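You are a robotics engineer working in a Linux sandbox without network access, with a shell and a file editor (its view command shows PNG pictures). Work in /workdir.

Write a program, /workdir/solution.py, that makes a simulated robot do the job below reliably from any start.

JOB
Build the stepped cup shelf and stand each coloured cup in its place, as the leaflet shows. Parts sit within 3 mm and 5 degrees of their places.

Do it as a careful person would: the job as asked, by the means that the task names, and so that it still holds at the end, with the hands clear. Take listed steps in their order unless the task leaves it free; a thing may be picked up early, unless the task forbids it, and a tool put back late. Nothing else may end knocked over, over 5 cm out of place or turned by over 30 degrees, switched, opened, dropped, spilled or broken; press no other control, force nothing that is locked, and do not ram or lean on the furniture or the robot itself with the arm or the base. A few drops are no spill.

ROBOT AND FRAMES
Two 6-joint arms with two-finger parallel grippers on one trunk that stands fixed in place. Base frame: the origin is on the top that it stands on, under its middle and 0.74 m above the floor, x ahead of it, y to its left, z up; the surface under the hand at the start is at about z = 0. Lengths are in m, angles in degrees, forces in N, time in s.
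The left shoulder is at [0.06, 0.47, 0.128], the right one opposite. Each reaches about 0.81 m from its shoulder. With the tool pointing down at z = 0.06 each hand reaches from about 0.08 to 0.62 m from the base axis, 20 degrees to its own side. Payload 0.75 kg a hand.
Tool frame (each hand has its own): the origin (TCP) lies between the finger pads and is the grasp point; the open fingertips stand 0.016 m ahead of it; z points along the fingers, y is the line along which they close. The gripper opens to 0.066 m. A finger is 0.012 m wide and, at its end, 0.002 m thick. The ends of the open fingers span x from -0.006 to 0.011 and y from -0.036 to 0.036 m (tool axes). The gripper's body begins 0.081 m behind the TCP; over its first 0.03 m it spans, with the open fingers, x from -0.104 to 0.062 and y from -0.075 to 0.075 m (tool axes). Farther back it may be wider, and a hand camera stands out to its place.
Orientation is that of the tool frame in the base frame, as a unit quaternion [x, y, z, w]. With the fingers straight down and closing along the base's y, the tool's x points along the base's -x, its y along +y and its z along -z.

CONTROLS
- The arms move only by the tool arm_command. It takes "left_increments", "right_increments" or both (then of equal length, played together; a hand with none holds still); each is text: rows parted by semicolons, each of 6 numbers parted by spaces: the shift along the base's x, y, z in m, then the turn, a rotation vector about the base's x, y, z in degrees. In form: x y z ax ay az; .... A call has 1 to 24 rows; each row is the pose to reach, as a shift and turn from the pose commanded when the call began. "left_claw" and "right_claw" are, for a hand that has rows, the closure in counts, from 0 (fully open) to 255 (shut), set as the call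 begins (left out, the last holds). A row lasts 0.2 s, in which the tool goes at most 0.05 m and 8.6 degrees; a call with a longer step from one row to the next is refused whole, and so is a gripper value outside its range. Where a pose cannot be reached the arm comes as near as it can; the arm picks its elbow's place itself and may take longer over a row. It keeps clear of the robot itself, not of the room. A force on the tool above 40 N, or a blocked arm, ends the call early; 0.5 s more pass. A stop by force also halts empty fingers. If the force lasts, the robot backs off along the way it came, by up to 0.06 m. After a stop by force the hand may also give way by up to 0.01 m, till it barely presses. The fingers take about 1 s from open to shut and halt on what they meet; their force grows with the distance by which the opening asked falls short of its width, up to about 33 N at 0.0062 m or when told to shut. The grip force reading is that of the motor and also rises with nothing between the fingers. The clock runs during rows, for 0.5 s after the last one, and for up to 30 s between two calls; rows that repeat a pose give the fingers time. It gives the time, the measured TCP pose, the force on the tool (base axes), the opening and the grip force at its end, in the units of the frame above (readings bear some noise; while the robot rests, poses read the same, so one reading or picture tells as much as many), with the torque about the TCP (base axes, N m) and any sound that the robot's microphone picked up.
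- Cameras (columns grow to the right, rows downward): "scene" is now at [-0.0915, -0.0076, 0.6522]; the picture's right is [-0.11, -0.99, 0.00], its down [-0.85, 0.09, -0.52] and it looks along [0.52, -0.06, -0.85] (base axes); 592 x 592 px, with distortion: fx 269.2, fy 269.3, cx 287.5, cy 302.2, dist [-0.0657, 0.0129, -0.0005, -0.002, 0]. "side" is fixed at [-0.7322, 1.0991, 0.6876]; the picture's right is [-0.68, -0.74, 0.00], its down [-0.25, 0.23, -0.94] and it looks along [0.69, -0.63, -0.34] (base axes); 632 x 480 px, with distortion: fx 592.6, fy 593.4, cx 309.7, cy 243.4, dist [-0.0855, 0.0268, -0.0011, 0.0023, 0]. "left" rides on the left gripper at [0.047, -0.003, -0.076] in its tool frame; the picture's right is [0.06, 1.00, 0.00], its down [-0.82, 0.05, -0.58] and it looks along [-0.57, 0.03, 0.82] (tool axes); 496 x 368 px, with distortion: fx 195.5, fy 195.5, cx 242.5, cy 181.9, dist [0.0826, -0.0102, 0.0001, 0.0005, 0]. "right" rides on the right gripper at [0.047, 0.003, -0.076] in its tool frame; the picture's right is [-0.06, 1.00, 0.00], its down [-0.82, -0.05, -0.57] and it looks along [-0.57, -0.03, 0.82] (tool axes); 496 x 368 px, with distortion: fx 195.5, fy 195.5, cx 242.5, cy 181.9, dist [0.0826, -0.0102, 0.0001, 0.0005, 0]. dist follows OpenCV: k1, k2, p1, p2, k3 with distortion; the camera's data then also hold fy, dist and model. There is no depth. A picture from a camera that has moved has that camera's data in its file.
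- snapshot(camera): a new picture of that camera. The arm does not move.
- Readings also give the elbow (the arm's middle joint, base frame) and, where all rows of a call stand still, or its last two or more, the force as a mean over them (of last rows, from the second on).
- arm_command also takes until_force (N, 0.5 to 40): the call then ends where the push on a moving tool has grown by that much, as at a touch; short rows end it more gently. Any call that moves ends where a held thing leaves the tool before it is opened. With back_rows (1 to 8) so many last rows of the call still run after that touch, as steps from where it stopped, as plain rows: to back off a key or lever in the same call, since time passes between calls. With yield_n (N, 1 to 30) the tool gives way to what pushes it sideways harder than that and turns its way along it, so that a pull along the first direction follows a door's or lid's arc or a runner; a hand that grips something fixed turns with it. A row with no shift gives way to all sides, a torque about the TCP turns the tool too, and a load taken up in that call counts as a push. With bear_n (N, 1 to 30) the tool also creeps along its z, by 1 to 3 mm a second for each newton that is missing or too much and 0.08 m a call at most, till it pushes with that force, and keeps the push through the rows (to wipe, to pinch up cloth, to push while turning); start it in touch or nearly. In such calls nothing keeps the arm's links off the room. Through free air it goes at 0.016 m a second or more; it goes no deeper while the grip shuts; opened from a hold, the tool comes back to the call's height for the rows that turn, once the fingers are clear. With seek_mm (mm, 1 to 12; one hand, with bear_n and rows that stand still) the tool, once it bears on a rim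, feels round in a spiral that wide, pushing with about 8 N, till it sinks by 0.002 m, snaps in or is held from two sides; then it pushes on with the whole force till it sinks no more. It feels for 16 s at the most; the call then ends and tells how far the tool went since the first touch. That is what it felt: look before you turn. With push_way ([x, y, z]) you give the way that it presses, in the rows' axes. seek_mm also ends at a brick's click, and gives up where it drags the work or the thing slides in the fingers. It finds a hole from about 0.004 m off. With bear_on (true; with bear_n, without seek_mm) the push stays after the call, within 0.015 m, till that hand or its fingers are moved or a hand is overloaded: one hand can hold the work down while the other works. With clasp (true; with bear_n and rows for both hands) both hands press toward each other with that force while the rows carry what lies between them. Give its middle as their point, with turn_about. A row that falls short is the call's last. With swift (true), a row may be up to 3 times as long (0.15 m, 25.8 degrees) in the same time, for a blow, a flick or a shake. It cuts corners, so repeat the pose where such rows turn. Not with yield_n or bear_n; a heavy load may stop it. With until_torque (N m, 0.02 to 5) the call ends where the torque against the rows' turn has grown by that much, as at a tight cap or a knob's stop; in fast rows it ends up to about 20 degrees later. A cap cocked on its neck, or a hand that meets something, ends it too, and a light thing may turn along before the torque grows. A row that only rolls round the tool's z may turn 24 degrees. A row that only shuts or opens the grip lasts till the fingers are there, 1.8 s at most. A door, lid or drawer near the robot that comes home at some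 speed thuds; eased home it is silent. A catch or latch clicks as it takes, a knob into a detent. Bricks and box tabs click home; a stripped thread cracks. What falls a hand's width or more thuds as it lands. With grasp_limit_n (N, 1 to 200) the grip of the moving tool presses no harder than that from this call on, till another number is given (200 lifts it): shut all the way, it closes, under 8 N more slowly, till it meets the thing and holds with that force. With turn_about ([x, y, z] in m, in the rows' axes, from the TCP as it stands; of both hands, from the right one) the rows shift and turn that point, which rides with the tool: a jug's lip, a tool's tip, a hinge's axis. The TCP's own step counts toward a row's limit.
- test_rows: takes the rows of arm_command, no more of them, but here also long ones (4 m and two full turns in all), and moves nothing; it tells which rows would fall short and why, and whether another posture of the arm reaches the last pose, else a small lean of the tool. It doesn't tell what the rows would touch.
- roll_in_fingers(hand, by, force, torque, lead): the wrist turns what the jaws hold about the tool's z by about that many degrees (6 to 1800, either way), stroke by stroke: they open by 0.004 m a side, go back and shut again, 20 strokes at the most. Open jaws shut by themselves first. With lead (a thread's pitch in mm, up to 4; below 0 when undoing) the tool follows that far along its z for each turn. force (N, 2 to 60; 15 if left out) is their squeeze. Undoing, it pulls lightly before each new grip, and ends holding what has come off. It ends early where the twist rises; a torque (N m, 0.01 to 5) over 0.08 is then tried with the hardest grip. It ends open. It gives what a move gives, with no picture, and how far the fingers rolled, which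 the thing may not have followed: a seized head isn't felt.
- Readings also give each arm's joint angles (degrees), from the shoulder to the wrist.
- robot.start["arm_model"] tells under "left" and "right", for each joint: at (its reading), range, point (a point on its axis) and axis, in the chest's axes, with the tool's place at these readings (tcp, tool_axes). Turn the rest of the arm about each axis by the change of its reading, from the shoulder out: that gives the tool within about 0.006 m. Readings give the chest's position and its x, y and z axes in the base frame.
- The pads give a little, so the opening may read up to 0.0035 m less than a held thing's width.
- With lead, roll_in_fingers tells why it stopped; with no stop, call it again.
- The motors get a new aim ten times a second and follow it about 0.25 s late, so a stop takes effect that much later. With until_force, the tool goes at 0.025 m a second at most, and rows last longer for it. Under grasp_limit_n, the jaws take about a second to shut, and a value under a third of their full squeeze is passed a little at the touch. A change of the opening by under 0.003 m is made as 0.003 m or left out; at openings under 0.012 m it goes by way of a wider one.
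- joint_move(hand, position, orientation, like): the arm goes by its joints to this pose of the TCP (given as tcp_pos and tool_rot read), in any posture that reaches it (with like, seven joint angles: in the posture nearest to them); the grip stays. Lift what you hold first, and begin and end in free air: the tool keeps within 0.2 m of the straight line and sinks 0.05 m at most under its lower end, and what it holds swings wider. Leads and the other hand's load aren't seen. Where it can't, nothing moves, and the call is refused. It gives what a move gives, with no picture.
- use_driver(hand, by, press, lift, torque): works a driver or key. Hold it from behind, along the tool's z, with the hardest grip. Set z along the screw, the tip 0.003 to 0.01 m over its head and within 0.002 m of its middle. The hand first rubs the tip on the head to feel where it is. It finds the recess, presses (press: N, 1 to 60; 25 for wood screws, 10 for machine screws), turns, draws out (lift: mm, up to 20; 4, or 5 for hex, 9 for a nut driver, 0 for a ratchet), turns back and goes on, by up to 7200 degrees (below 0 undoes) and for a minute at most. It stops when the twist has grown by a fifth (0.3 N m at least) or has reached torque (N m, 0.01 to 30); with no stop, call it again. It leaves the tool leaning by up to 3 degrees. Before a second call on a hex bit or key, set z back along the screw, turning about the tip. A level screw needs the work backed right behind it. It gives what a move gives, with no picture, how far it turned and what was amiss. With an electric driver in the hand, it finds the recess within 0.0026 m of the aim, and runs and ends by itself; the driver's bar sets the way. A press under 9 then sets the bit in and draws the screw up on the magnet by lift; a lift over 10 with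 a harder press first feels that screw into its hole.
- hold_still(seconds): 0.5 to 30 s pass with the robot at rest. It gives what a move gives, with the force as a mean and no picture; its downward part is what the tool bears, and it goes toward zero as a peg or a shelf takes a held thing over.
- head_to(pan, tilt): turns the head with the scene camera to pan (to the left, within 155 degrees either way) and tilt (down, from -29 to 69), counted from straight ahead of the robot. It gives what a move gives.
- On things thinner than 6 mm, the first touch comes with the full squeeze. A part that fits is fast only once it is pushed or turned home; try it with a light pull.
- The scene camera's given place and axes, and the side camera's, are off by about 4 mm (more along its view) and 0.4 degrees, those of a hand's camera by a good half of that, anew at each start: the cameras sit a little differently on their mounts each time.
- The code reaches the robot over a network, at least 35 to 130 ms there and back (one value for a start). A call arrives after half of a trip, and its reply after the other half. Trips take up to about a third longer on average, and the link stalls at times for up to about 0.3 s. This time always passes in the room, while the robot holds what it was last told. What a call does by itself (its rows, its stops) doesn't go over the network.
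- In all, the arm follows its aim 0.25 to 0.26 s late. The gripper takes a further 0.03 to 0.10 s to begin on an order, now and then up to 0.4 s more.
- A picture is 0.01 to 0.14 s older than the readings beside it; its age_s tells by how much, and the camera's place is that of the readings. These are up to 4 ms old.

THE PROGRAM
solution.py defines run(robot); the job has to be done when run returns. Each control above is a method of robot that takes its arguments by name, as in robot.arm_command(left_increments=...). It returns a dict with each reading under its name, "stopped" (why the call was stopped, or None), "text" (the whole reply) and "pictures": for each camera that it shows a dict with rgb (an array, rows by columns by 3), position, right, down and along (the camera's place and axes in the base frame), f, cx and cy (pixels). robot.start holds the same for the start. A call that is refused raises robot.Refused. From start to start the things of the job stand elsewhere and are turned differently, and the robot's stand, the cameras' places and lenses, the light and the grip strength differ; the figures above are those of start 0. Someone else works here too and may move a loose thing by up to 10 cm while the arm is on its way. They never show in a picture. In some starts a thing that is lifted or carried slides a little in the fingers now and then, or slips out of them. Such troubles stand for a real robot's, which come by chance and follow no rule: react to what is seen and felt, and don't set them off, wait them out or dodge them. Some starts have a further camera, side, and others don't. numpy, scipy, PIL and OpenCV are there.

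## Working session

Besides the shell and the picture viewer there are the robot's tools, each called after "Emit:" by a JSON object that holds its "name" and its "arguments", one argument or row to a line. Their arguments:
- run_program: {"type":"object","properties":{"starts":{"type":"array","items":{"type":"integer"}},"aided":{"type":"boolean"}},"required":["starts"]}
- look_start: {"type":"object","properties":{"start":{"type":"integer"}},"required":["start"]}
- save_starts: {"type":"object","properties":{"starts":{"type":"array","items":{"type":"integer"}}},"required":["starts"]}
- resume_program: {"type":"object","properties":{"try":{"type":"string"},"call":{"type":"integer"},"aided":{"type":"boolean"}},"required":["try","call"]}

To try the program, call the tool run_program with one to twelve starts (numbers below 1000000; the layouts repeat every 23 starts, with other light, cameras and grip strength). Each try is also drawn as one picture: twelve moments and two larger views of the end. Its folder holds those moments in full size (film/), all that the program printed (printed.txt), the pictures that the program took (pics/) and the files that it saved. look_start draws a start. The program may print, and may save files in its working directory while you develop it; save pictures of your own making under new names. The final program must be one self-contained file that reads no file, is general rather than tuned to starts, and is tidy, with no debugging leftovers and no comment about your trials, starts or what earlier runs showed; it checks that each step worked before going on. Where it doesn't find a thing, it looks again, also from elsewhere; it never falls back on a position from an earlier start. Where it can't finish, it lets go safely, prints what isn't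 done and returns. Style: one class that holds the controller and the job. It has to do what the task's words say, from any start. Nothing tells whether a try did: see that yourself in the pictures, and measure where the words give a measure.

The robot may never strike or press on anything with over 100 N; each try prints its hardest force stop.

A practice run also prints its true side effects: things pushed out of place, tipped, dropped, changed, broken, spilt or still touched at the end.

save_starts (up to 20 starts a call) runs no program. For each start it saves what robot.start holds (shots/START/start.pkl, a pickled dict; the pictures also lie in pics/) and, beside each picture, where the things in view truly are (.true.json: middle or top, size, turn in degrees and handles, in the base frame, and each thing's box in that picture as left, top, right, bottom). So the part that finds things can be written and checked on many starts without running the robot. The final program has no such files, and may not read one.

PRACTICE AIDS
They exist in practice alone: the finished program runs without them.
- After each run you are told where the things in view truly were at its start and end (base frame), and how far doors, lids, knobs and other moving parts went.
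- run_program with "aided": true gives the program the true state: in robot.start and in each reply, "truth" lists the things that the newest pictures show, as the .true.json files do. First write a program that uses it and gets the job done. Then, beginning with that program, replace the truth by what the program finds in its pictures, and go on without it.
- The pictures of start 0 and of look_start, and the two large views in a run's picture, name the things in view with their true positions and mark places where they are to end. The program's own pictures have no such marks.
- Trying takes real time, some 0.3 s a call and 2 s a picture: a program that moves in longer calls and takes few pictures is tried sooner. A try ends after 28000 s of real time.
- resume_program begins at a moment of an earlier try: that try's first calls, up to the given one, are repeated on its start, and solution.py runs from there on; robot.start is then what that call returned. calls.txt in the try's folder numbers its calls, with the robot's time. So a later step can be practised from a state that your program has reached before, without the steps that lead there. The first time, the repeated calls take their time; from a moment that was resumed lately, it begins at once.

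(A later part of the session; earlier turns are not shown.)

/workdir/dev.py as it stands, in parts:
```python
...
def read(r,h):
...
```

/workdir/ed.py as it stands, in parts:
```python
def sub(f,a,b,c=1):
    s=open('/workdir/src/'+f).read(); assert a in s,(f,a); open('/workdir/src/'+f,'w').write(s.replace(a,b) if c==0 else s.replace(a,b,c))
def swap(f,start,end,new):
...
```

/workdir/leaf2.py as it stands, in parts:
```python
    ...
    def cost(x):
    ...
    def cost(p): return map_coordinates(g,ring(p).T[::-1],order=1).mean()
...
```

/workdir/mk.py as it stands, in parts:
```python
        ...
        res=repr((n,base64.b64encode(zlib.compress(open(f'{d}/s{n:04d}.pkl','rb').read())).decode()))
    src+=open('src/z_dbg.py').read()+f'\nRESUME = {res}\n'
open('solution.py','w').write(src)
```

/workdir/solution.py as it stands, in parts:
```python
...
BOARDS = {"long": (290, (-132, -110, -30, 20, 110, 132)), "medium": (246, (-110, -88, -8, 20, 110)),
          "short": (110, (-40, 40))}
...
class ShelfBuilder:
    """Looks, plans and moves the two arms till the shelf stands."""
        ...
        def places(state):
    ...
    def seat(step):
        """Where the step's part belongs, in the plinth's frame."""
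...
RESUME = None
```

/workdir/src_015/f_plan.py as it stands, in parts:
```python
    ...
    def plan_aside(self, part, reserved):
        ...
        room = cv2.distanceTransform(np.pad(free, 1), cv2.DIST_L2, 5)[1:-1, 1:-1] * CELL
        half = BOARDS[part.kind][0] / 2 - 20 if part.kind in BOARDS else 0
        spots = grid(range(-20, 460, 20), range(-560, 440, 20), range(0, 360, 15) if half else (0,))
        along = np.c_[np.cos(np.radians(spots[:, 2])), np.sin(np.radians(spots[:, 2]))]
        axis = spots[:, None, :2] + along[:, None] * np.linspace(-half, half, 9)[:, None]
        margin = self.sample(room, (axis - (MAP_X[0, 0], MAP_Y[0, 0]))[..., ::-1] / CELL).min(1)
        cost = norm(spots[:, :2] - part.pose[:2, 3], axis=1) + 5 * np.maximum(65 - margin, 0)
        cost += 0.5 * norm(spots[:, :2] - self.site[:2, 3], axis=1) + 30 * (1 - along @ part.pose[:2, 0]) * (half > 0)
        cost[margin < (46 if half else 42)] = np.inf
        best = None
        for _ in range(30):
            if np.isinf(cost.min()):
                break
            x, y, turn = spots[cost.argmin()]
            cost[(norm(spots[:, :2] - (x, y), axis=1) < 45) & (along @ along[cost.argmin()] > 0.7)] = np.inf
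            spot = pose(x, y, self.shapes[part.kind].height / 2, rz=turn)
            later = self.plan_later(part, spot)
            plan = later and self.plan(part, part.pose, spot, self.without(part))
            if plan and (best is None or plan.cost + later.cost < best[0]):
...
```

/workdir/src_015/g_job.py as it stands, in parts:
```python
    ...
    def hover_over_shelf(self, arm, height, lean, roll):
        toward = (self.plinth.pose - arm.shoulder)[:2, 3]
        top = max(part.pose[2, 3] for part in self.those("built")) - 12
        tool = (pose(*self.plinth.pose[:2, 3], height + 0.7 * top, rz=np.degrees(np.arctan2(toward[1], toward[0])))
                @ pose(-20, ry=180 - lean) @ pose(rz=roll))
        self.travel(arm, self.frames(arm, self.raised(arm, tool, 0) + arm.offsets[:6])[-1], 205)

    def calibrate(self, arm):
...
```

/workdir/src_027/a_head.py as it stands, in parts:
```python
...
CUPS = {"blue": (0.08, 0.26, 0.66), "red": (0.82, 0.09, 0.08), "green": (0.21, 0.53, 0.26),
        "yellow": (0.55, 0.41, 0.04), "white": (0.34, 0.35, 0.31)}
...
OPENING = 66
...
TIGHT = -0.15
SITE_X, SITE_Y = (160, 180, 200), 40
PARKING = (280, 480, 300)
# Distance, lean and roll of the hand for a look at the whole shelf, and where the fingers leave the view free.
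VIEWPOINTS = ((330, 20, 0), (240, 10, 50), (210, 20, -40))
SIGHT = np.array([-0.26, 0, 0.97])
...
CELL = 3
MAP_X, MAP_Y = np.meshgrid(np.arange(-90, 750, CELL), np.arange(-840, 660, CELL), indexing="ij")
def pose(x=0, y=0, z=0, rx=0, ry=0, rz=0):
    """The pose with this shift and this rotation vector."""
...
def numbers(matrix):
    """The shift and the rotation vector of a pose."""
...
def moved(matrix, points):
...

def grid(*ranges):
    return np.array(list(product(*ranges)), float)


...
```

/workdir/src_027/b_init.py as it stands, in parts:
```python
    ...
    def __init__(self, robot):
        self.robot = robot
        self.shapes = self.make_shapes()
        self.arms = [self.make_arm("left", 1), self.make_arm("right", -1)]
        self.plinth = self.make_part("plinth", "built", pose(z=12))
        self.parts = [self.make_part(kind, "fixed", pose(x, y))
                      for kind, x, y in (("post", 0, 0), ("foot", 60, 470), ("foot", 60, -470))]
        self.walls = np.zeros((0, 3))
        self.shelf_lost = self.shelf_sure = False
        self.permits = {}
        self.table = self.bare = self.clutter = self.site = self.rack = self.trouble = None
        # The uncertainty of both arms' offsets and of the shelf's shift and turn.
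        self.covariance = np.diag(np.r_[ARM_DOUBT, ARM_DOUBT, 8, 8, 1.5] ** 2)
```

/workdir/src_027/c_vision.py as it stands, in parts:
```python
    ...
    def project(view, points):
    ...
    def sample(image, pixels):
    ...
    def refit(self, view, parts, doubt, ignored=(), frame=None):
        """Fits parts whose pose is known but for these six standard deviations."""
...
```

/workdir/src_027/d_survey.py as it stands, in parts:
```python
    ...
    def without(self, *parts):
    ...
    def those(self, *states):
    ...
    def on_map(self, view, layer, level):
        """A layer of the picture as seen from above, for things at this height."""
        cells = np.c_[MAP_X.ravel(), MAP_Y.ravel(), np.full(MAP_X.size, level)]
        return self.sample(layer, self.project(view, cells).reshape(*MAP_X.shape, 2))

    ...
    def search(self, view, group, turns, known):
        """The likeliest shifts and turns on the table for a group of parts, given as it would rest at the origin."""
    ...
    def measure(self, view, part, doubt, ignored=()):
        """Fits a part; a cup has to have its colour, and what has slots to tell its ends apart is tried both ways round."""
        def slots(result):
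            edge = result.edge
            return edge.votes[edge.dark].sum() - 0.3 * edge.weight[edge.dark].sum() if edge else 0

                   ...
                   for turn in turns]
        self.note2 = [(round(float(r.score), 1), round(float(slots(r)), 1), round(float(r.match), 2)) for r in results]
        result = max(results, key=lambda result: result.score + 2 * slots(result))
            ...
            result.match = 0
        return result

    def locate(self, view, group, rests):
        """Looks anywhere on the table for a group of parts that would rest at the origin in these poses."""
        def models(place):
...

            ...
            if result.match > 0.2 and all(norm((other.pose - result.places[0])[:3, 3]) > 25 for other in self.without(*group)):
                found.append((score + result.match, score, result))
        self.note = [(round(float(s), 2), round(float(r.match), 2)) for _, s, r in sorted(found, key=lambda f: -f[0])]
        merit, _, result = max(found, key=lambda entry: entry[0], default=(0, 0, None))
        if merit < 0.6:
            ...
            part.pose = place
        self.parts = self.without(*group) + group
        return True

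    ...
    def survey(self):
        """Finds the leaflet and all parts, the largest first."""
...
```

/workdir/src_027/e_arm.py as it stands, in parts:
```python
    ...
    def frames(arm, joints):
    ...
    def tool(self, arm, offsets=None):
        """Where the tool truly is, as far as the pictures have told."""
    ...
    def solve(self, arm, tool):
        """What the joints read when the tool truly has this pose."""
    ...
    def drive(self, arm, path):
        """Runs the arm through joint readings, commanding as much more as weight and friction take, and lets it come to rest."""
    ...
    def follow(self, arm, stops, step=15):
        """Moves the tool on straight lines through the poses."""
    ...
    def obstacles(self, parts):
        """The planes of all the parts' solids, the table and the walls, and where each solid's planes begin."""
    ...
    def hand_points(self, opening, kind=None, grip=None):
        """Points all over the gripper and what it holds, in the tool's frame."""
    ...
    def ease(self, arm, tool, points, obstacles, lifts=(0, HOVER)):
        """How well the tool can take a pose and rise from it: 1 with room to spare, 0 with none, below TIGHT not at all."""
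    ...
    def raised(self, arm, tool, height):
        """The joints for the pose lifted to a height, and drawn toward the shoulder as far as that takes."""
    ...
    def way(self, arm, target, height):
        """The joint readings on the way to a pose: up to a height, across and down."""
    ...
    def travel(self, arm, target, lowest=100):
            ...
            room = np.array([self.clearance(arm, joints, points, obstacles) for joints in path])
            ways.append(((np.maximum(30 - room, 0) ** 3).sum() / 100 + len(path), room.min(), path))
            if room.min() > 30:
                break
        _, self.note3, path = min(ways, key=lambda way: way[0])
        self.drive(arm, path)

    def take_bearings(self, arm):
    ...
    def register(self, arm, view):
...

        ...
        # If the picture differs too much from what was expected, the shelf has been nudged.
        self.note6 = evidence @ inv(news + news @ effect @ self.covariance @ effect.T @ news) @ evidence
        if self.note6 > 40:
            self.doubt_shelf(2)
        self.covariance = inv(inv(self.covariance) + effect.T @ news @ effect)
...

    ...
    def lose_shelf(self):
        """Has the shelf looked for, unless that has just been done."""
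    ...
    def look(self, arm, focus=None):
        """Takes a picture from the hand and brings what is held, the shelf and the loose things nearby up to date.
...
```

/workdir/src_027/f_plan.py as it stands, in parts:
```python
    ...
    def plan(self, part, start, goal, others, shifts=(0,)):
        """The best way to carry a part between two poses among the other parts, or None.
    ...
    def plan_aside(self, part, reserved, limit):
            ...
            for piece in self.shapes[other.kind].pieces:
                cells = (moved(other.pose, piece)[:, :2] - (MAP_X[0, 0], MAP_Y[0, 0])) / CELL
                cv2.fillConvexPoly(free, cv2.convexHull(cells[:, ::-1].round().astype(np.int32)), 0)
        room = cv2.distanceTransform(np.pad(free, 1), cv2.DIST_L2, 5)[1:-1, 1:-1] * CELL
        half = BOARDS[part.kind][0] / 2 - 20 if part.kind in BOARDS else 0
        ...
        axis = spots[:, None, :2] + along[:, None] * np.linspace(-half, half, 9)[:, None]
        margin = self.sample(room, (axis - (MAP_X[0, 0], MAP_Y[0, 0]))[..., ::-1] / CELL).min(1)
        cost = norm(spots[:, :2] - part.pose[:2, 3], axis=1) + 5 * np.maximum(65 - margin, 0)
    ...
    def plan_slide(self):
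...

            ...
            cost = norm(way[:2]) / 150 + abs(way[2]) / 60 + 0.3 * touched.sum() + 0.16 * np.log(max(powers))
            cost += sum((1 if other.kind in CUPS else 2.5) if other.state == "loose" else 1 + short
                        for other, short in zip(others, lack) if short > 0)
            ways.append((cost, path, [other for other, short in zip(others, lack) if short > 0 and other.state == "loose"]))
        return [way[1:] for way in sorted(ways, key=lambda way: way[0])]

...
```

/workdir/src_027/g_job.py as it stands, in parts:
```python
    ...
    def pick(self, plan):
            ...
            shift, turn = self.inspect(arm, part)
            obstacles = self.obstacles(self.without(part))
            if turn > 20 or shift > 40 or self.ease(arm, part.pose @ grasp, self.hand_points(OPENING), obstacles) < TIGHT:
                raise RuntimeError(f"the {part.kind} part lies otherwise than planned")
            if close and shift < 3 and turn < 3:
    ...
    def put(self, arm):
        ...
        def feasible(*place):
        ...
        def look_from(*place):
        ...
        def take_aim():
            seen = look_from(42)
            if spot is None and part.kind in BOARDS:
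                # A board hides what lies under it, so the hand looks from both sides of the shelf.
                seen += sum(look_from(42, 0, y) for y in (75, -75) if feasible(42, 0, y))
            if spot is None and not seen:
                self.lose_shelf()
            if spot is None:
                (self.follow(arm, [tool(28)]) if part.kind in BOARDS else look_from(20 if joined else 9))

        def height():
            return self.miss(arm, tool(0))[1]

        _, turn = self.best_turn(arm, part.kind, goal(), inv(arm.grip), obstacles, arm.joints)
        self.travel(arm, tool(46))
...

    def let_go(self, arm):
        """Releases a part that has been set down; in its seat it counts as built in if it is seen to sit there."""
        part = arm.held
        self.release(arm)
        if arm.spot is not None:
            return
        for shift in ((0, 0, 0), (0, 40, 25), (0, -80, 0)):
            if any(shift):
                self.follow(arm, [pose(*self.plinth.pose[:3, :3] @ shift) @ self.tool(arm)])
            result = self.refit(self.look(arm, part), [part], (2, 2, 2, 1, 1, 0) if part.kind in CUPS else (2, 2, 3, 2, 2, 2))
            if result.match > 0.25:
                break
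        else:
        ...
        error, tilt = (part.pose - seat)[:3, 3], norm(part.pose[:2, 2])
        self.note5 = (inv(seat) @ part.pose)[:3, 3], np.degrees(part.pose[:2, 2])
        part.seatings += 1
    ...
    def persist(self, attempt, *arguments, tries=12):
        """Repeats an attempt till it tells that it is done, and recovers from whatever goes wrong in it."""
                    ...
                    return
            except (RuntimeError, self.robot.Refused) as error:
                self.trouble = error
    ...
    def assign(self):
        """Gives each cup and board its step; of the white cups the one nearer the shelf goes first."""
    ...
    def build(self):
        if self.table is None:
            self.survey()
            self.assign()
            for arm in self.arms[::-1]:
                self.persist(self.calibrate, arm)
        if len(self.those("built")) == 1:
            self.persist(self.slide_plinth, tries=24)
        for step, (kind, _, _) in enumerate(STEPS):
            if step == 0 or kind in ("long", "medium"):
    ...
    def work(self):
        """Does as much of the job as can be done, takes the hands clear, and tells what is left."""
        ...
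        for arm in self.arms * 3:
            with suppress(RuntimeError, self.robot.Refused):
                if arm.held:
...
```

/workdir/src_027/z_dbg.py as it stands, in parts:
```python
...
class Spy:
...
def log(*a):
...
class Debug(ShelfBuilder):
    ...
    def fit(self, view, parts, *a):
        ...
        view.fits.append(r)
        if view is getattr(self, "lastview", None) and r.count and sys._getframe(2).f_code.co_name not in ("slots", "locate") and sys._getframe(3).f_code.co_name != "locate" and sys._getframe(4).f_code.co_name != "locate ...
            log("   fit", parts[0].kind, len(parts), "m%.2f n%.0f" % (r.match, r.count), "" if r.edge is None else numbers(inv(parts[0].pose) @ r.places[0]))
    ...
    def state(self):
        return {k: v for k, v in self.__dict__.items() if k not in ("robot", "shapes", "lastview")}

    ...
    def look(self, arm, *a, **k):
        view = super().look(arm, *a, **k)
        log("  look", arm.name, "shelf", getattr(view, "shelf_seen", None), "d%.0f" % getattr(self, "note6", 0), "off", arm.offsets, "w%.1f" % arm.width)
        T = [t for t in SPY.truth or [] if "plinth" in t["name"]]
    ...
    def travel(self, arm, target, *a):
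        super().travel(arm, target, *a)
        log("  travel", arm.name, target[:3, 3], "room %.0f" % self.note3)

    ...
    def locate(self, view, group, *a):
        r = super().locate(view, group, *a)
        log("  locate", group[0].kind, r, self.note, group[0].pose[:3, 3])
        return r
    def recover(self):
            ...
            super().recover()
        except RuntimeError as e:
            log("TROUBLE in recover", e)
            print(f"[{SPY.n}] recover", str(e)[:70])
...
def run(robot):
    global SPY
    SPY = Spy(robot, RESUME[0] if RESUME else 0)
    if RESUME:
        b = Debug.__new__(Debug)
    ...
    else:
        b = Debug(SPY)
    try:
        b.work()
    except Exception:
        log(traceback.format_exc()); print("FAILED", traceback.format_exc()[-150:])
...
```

```bash
cd /workdir; cat > src/z_run.py <<'E'


def run(robot):
    ShelfBuilder(robot).work()
E
cat > e1.py <<'E'
from ed import *
import re
def dropline(f,key):
    s=open('/workdir/src/'+f).read().split('\n'); t=[l for l in s if key not in l]; assert len(t)==len(s)-1,(f,key); open('/workdir/src/'+f,'w').write('\n'.join(t))
dropline('d_survey.py','self.note2 ='); dropline('d_survey.py','self.note =')
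dropline('g_job.py','self.note5 =')
sub('d_survey.py','found.append((score + result.match, score, result))','found.append((score + result.match, result))')
sub('d_survey.py','merit, _, result = max(found, key=lambda entry: entry[0], default=(0, 0, None))','merit, result = max(found, key=lambda entry: entry[0], default=(0, None))')
sub('e_arm.py','''        self.note6 = evidence @ inv(news + news @ effect @ self.covariance @ effect.T @ news) @ evidence
        if self.note6 > 40:
''','''        if evidence @ inv(news + news @ effect @ self.covariance @ effect.T @ news) @ evidence > 40:
''')
sub('e_arm.py','+ len(path), room.min(), path))','+ len(path), path))')
sub('e_arm.py','''        _, self.note3, path = min(ways, key=lambda way: way[0])
        self.drive(arm, path)
''','''        self.drive(arm, min(ways, key=lambda way: way[0])[1])
''')
sub('g_job.py','''            seen = look_from(42)
            if spot is None and part.kind in BOARDS:
                # A board hides what lies under it, so the hand looks from both sides of the shelf.
                seen += sum(look_from(42, 0, y) for y in (75, -75) if feasible(42, 0, y))
            if spot is None and not seen:
                self.lose_shelf()
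            if spot is None:
                (self.follow(arm, [tool(28)]) if part.kind in BOARDS else look_from(20 if joined else 9))
''','''            seen = look_from(42)
            if spot is not None:
                return
            if part.kind in BOARDS:
                # A board hides what lies under it, so the hand looks from both sides of the shelf.
                seen += sum(look_from(42, 0, y) for y in (75, -75) if feasible(42, 0, y))
            if not seen:
                self.lose_shelf()
            if part.kind in BOARDS:
                self.follow(arm, [tool(28)])
            else:
                look_from(20 if joined else 9)
''')
sub('g_job.py','''        if self.table is None:
            self.survey()
            self.assign()
            for arm in self.arms[::-1]:
                self.persist(self.calibrate, arm)
        if len(self.those("built")) == 1:
            self.persist(self.slide_plinth, tries=24)
''','''        self.survey()
        self.assign()
        for arm in self.arms[::-1]:
            self.persist(self.calibrate, arm)
        self.persist(self.slide_plinth, tries=24)
''')
sub('g_job.py','except (RuntimeError, self.robot.Refused) as error:','except self.mishaps as error:',0)
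sub('g_job.py','suppress(RuntimeError, self.robot.Refused)','suppress(*self.mishaps)')
sub('b_init.py','        self.robot = robot\n','        self.robot = robot\n        self.mishaps = (RuntimeError, ValueError, IndexError, cv2.error, robot.Refused)\n')
# debug wrapper
sub('z_dbg.py',' "d%.0f" % getattr(self, "note6", 0),','')
sub('z_dbg.py',''', "room %.0f" % self.note3)''',')')
swap('z_dbg.py','    def let_go(','    def locate(','''    def let_go(self, arm):
        part = arm.held
        super().let_go(arm)
        r = self.lastview.fits[-1] if getattr(self.lastview, "fits", None) else None
        if arm.spot is None: log("SITS", part.kind, part.state == "built", None if not r or not r.count else np.r_[(inv(self.plinth.pose @ self.seat(part.step)) @ r.places[0])[:3, 3], np.degrees(r.places[0][:2, 2])])

    def inspect(self, arm, part):
        r = super().inspect(arm, part)
        log("  inspect", part.kind, np.array(r))
        return r

''')
sub('z_dbg.py','r, self.note, group','r, group')
sub('z_dbg.py','not in ("slots", "locate")','not in ("slots", "locate", "tried")')
sub('z_dbg.py','''and sys._getframe(4).f_code.co_name != "locate":''','''and sys._getframe(4).f_code.co_name != "locate" and len(view.fits) < 12:''')
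sub('z_dbg.py','''            except RuntimeError as e:
                log("TROUBLE", e)''','''            except Exception as e:
                log("TROUBLE", e)
                if not isinstance(e, RuntimeError): log(traceback.format_exc()); print("BUG", repr(e))''')
sub('z_dbg.py','if k not in ("robot", "shapes", "lastview")','if k not in ("robot", "shapes", "lastview", "mishaps", "trouble")')
swap('z_dbg.py','    if RESUME:','    try:\n        b.work()','    b = Debug(SPY)\n')
sub('z_dbg.py','Spy(robot, RESUME[0] if RESUME else 0)','Spy(robot, 0)')
E
python3 e1.py && python3 mk.py final && awk 'length>120{print FILENAME": "FNR": "length}' solution.py | wc -l; grep -n "note" solution.py; wc solution.py; python3 - <<'E'
import ast,re
s=open('/workdir/solution.py').read(); t=ast.parse(s)
names=[n.name for n in ast.walk(t) if isinstance(n,ast.FunctionDef)]+[x.id for n in t.body if isinstance(n,ast.Assign) for tt in n.targets for x in ast.walk(tt) if isinstance(x,ast.Name)]
print([n for n in names if len(re.findall(r'\b'+n+r'\b',s))<2])
E
```

```text
26
 1373  9382 77587 solution.py
['run', '__init__']
```

```bash
cd /workdir; awk 'length>120{print FILENAME":"FNR": "$0}' src/[a-y]_*.py
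```

```text
src/c_vision.py:84:         bent = np.c_[x * gain + 2 * p1 * x * y + p2 * (r2 + 2 * x * x), y * gain + 2 * p2 * x * y + p1 * (r2 + 2 * y * y)]
src/d_survey.py:73:         """Fits a part; a cup has to have its colour, and what has slots to tell its ends apart is tried both ways round."""
src/d_survey.py:94:         doubt = (5, 5, 6, 4, 4, 3) if kind in BOARDS else (15, 15, 6, 0.4, 2, 6) if kind == "leaflet" else (5, 5, 3, 0.4, 0.4, 3)
src/d_survey.py:99:             if result.match > 0.2 and all(norm((other.pose - result.places[0])[:3, 3]) > 25 for other in self.without(*group)):
src/d_survey.py:148:         for x, y in ((330, 300), (330, -300), (300, 100), (300, -100), (100, 250), (100, -250), (380, 450), (380, -450)):
src/e_arm.py:37:         return np.array([0, 1.2 * upper + 0.6 * lower, 0.5 * lower, moment @ frames[3][:3, 2], moment @ frames[4][:3, 1], 0])
src/e_arm.py:80:         """Runs the arm through joint readings, commanding as much more as weight and friction take, and lets it come to rest."""
src/e_arm.py:150:         """How well the tool can take a pose and rise from it: 1 with room to spare, 0 with none, below TIGHT not at all."""
src/e_arm.py:171:         stops = [arm.joints, self.raised(arm, self.tool(arm), height), self.raised(arm, target, height), self.solve(arm, target)]
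src/e_arm.py:247:         effect[:, own] = np.transpose([numbers(inv(self.tool(arm, arm.offsets + change)) @ tool) for change in np.eye(12)])
src/e_arm.py:255:         effect, news, evidence = inv(root) @ effect, result.certainty - 0.99 * np.eye(6), result.certainty @ result.state
src/f_plan.py:11:         """Poses of the tool in a part's frame, closing across its width, each with its lean and its shift along the part."""
src/f_plan.py:53:         return self.plan(part, start, self.site @ self.seat(part.step), [Record(kind="plinth", pose=self.site), *shelf, *others])
src/f_plan.py:56:         """A bare spot clear of the reserved plinth poses, from which building in costs under the limit, and the way there."""
src/f_plan.py:70:         cost[(margin < (46 if half else 42)) | (norm(np.abs(spots[:, :2]) - self.arms[0].shoulder[:2, 3], axis=1) < 250)] = np.inf
src/f_plan.py:108:             touched = self.sample(np.uint8(self.clutter), ((points[:, :2] - (MAP_X[0, 0], MAP_Y[0, 0])) / CELL)[None, :, ::-1])
src/f_plan.py:112:             ways.append((cost, path, [other for other, short in zip(others, lack) if short > 0 and other.state == "loose"]))
src/g_job.py:23:         doubt = (2, 2, 1, 2, 2, 2) if part.state == "racked" else (8, 8, 5, 4, 4, 3) if part.kind in BOARDS else (8, 8, 3, 1, 1, 0)
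src/g_job.py:48:             if turn > 20 or shift > 40 or self.ease(arm, part.pose @ grasp, self.hand_points(OPENING), obstacles) < TIGHT:
src/g_job.py:89:         joined = part.kind == "upright" and (spot is None or abs(spot[2, 2]) > 0.9) or part.kind in BOARDS and spot is None
src/g_job.py:154:             result = self.refit(self.look(arm, part), [part], (2, 2, 2, 1, 1, 0) if part.kind in CUPS else (2, 2, 3, 2, 2, 2))
src/g_job.py:196:         apart = [(norm((part.pose - choice[0].pose)[:2, 3]), part) for part in self.those("loose") if part.kind != "upright"]
src/g_job.py:221:         top, azimuth = max(part.pose[2, 3] for part in self.those("built")), np.degrees(np.arctan2(toward[1], toward[0]))
src/g_job.py:222:         tool = pose(*self.plinth.pose[:2, 3], 0.7 * top, rz=azimuth) @ pose(ry=180 - lean - max(norm(toward) - 600, 0) / 12)
src/g_job.py:241:             shelf, before = [self.plinth, *(part for part in self.those("built") if part is not self.plinth)], self.plinth.pose
src/g_job.py:371:         print("Steps not done: " + ", ".join(left) if left else "The shelf is built and the cups stand in their places.")
```

```bash
cd /workdir; cat > e1.py <<'E'
from ed import *
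sub('c_vision.py','''        bent = np.c_[x * gain + 2 * p1 * x * y + p2 * (r2 + 2 * x * x), y * gain + 2 * p2 * x * y + p1 * (r2 + 2 * y * y)]
''','''        bent = np.c_[x * gain + 2 * p1 * x * y + p2 * (r2 + 2 * x * x),
                     y * gain + 2 * p2 * x * y + p1 * (r2 + 2 * y * y)]
''')
sub('d_survey.py','"""Fits a part; a cup has to have its colour, and what has slots to tell its ends apart is tried both ways round."""','"""Fits a part; a cup has to have its colour, and what has unlike ends is tried both ways round."""')
sub('d_survey.py','''        doubt = (5, 5, 6, 4, 4, 3) if kind in BOARDS else (15, 15, 6, 0.4, 2, 6) if kind == "leaflet" else (5, 5, 3, 0.4, 0.4, 3)
        found = []
        for score, place in self.search(view, models(pose()), turns, self.without(*group)):
''','''        doubt = ((5, 5, 6, 4, 4, 3) if kind in BOARDS else (15, 15, 6, 0.4, 2, 6) if kind == "leaflet"
                 else (5, 5, 3, 0.4, 0.4, 3))
        found, known = [], self.without(*group)
        for score, place in self.search(view, models(pose()), turns, known):
''')
sub('d_survey.py','> 25 for other in self.without(*group)):','> 25 for other in known):')
sub('d_survey.py','self.parts = self.without(*group) + group','self.parts = known + group')
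sub('d_survey.py','''        for x, y in ((330, 300), (330, -300), (300, 100), (300, -100), (100, 250), (100, -250), (380, 450), (380, -450)):
            arm = self.arms[y < 0]
''','''        for (x, aside), arm in product(LOOKOUTS, self.arms):
            y = aside * np.sign(arm.shoulder[1, 3])
''')
sub('a_head.py','PARKING = (280, 480, 300)\n','PARKING = (280, 480, 300)\nLOOKOUTS = ((330, 300), (300, 100), (100, 250), (380, 450))\n')
sub('e_arm.py','''        return np.array([0, 1.2 * upper + 0.6 * lower, 0.5 * lower, moment @ frames[3][:3, 2], moment @ frames[4][:3, 1], 0])
''','''        wrist = moment @ frames[3][:3, 2], moment @ frames[4][:3, 1]
        return np.array([0, 1.2 * upper + 0.6 * lower, 0.5 * lower, *wrist, 0])
''')
sub('e_arm.py','"""Runs the arm through joint readings, commanding as much more as weight and friction take, and lets it come to rest."""','"""Runs the arm through joint readings till it rests, commanding as much more as weight and friction take."""')
sub('e_arm.py','"""How well the tool can take a pose and rise from it: 1 with room to spare, 0 with none, below TIGHT not at all."""','"""How well the tool takes a pose and rises from it: 1 with ease, 0 with no margin, below TIGHT not at all."""')
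sub('e_arm.py','''        stops = [arm.joints, self.raised(arm, self.tool(arm), height), self.raised(arm, target, height), self.solve(arm, target)]
''','''        stops = [arm.joints, self.raised(arm, self.tool(arm), height), self.raised(arm, target, height),
                 self.solve(arm, target)]
''')
sub('e_arm.py','''        effect[:, own] = np.transpose([numbers(inv(self.tool(arm, arm.offsets + change)) @ tool) for change in np.eye(12)])
        effect[:, 24:] = np.transpose([numbers(inv(tool) @ shift(*change) @ tool) for change in np.eye(3)])
''','''        effect[:, own] = np.transpose([numbers(inv(self.tool(arm, arm.offsets + unit)) @ tool) for unit in np.eye(12)])
        effect[:, 24:] = np.transpose([numbers(inv(tool) @ shift(*unit) @ tool) for unit in np.eye(3)])
''')
sub('e_arm.py','''        effect, news, evidence = inv(root) @ effect, result.certainty - 0.99 * np.eye(6), result.certainty @ result.state
''','''        effect = inv(root) @ effect
        news, evidence = result.certainty - 0.99 * np.eye(6), result.certainty @ result.state
''')
sub('f_plan.py','''"""Poses of the tool in a part's frame, closing across its width, each with its lean and its shift along the part."""''','''"""Poses of the tool in a part's frame, closing across its width, each with its lean and its shift."""''')
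sub('f_plan.py','''        return self.plan(part, start, self.site @ self.seat(part.step), [Record(kind="plinth", pose=self.site), *shelf, *others])
''','''        plinth = Record(kind="plinth", pose=self.site)
        return self.plan(part, start, self.site @ self.seat(part.step), [plinth, *shelf, *others])
''')
sub('f_plan.py','"""A bare spot clear of the reserved plinth poses, from which building in costs under the limit, and the way there."""','"""The way to a bare spot, clear of the reserved plinth poses, from which building in costs under the limit."""')
sub('f_plan.py','''        cost[(margin < (46 if half else 42)) | (norm(np.abs(spots[:, :2]) - self.arms[0].shoulder[:2, 3], axis=1) < 250)] = np.inf
''','''        cost[margin < (46 if half else 42)] = np.inf
        cost[norm(np.abs(spots[:, :2]) - self.arms[0].shoulder[:2, 3], axis=1) < 250] = np.inf
''')
sub('f_plan.py','''            touched = self.sample(np.uint8(self.clutter), ((points[:, :2] - (MAP_X[0, 0], MAP_Y[0, 0])) / CELL)[None, :, ::-1])
''','''            touched = self.sample(np.uint8(self.clutter), cells(points)[None])
''')
sub('f_plan.py','''                cells = (moved(other.pose, piece)[:, :2] - (MAP_X[0, 0], MAP_Y[0, 0])) / CELL
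                cv2.fillConvexPoly(free, cv2.convexHull(cells[:, ::-1].round().astype(np.int32)), 0)
''','''                cv2.fillConvexPoly(free, cv2.convexHull(cells(moved(other.pose, piece)).round().astype(np.int32)), 0)
''')
sub('f_plan.py','self.sample(room, (axis - (MAP_X[0, 0], MAP_Y[0, 0]))[..., ::-1] / CELL).min(1)','self.sample(room, cells(axis)).min(1)')
sub('d_survey.py','''        cells = np.c_[MAP_X.ravel(), MAP_Y.ravel(), np.full(MAP_X.size, level)]
        return self.sample(layer, self.project(view, cells)''','''        points = np.c_[MAP_X.ravel(), MAP_Y.ravel(), np.full(MAP_X.size, level)]
        return self.sample(layer, self.project(view, points)''')
sub('a_head.py','def grid(*ranges):','''def cells(points):
    """The column and row of the table's map in which points lie."""
    return (points[..., 1::-1] - (MAP_Y[0, 0], MAP_X[0, 0])) / CELL


def grid(*ranges):''')
sub('f_plan.py','''            cost += sum((1 if other.kind in CUPS else 2.5) if other.state == "loose" else 1 + short
                        for other, short in zip(others, lack) if short > 0)
            ways.append((cost, path, [other for other, short in zip(others, lack) if short > 0 and other.state == "loose"]))
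''','''            met = [(other, short) for other, short in zip(others, lack) if short > 0]
            cost += sum((1 if other.kind in CUPS else 2.5) if other.state == "loose" else 1 + short
                        for other, short in met)
            ways.append((cost, path, [other for other, _ in met if other.state == "loose"]))
''')
sub('g_job.py','''        doubt = (2, 2, 1, 2, 2, 2) if part.state == "racked" else (8, 8, 5, 4, 4, 3) if part.kind in BOARDS else (8, 8, 3, 1, 1, 0)
''','''        doubt = ((2, 2, 1, 2, 2, 2) if part.state == "racked" else (8, 8, 5, 4, 4, 3) if part.kind in BOARDS
                 else (8, 8, 3, 1, 1, 0))
''')
sub('g_job.py','''            obstacles = self.obstacles(self.without(part))
            if turn > 20 or shift > 40 or self.ease(arm, part.pose @ grasp, self.hand_points(OPENING), obstacles) < TIGHT:
''','''            ease = self.ease(arm, part.pose @ grasp, self.hand_points(OPENING), self.obstacles(self.without(part)))
            if turn > 20 or shift > 40 or ease < TIGHT:
''')
sub('g_job.py','''        joined = part.kind == "upright" and (spot is None or abs(spot[2, 2]) > 0.9) or part.kind in BOARDS and spot is None
''','''        joined = part.kind not in CUPS if spot is None else part.kind == "upright" and abs(spot[2, 2]) > 0.9
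''')
sub('g_job.py','''            result = self.refit(self.look(arm, part), [part], (2, 2, 2, 1, 1, 0) if part.kind in CUPS else (2, 2, 3, 2, 2, 2))
''','''            result = self.refit(self.look(arm, part), [part], doubt)
''')
sub('g_job.py','''        for shift in ((0, 0, 0), (0, 40, 25), (0, -80, 0)):
''','''        doubt = (2, 2, 2, 1, 1, 0) if part.kind in CUPS else (2, 2, 3, 2, 2, 2)
        for shift in ((0, 0, 0), (0, 40, 25), (0, -80, 0)):
''')
sub('g_job.py','''        apart = [(norm((part.pose - choice[0].pose)[:2, 3]), part) for part in self.those("loose") if part.kind != "upright"]
        apart.sort(key=lambda entry: entry[0])
''','''        apart = sorted(((norm((part.pose - choice[0].pose)[:2, 3]), part) for part in self.those("loose")
                        if part.kind != "upright"), key=lambda entry: entry[0])
''')
sub('g_job.py','''        top, azimuth = max(part.pose[2, 3] for part in self.those("built")), np.degrees(np.arctan2(toward[1], toward[0]))
        tool = pose(*self.plinth.pose[:2, 3], 0.7 * top, rz=azimuth) @ pose(ry=180 - lean - max(norm(toward) - 600, 0) / 12)
        tool = tool @ pose(rz=roll) @ pose(*-arm.mount[:3, 3] - distance * SIGHT)
''','''        top = max(part.pose[2, 3] for part in self.those("built"))
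        tool = pose(*self.plinth.pose[:2, 3], 0.7 * top, rz=np.degrees(np.arctan2(toward[1], toward[0])))
        tool = tool @ pose(ry=180 - lean - max(norm(toward) - 600, 0) / 12) @ pose(rz=roll)
        tool = tool @ pose(*-arm.mount[:3, 3] - distance * SIGHT)
''')
sub('g_job.py','''            shelf, before = [self.plinth, *(part for part in self.those("built") if part is not self.plinth)], self.plinth.pose
''','''            shelf, before = sorted(self.those("built"), key=lambda part: part.pose[2, 3]), self.plinth.pose
''')
sub('g_job.py','''        print("Steps not done: " + ", ".join(left) if left else "The shelf is built and the cups stand in their places.")''','''        print(f"Steps not done: {', '.join(left)}" if left else "The shelf is built, with the cups in their places.")''')
E
python3 e1.py && python3 mk.py final && awk 'length>120' solution.py; python3 -c "import solution"; export OMP_NUM_THREADS=1 OPENBLAS_NUM_THREADS=1; timeout 100 python3 t55.py | head -3; cp -r src src_028
```

```text
025_start1 25 1.1s [320. -27. -91.] [259.   2. -91.] [200.  30. -90.] ['long', 'white'] rack 24 post 92 leaf 122
025_start17 25 1.0s [295.  46. -86.] [247.  38. -88.] [200.  30. -90.] ['blue'] rack 63 post 92 leaf 133
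025_start19 25 1.0s [328. -24. 180.] [239.  28. 143.] [200.  50.  90.] ['green'] rack 71 post 44 leaf 29
```

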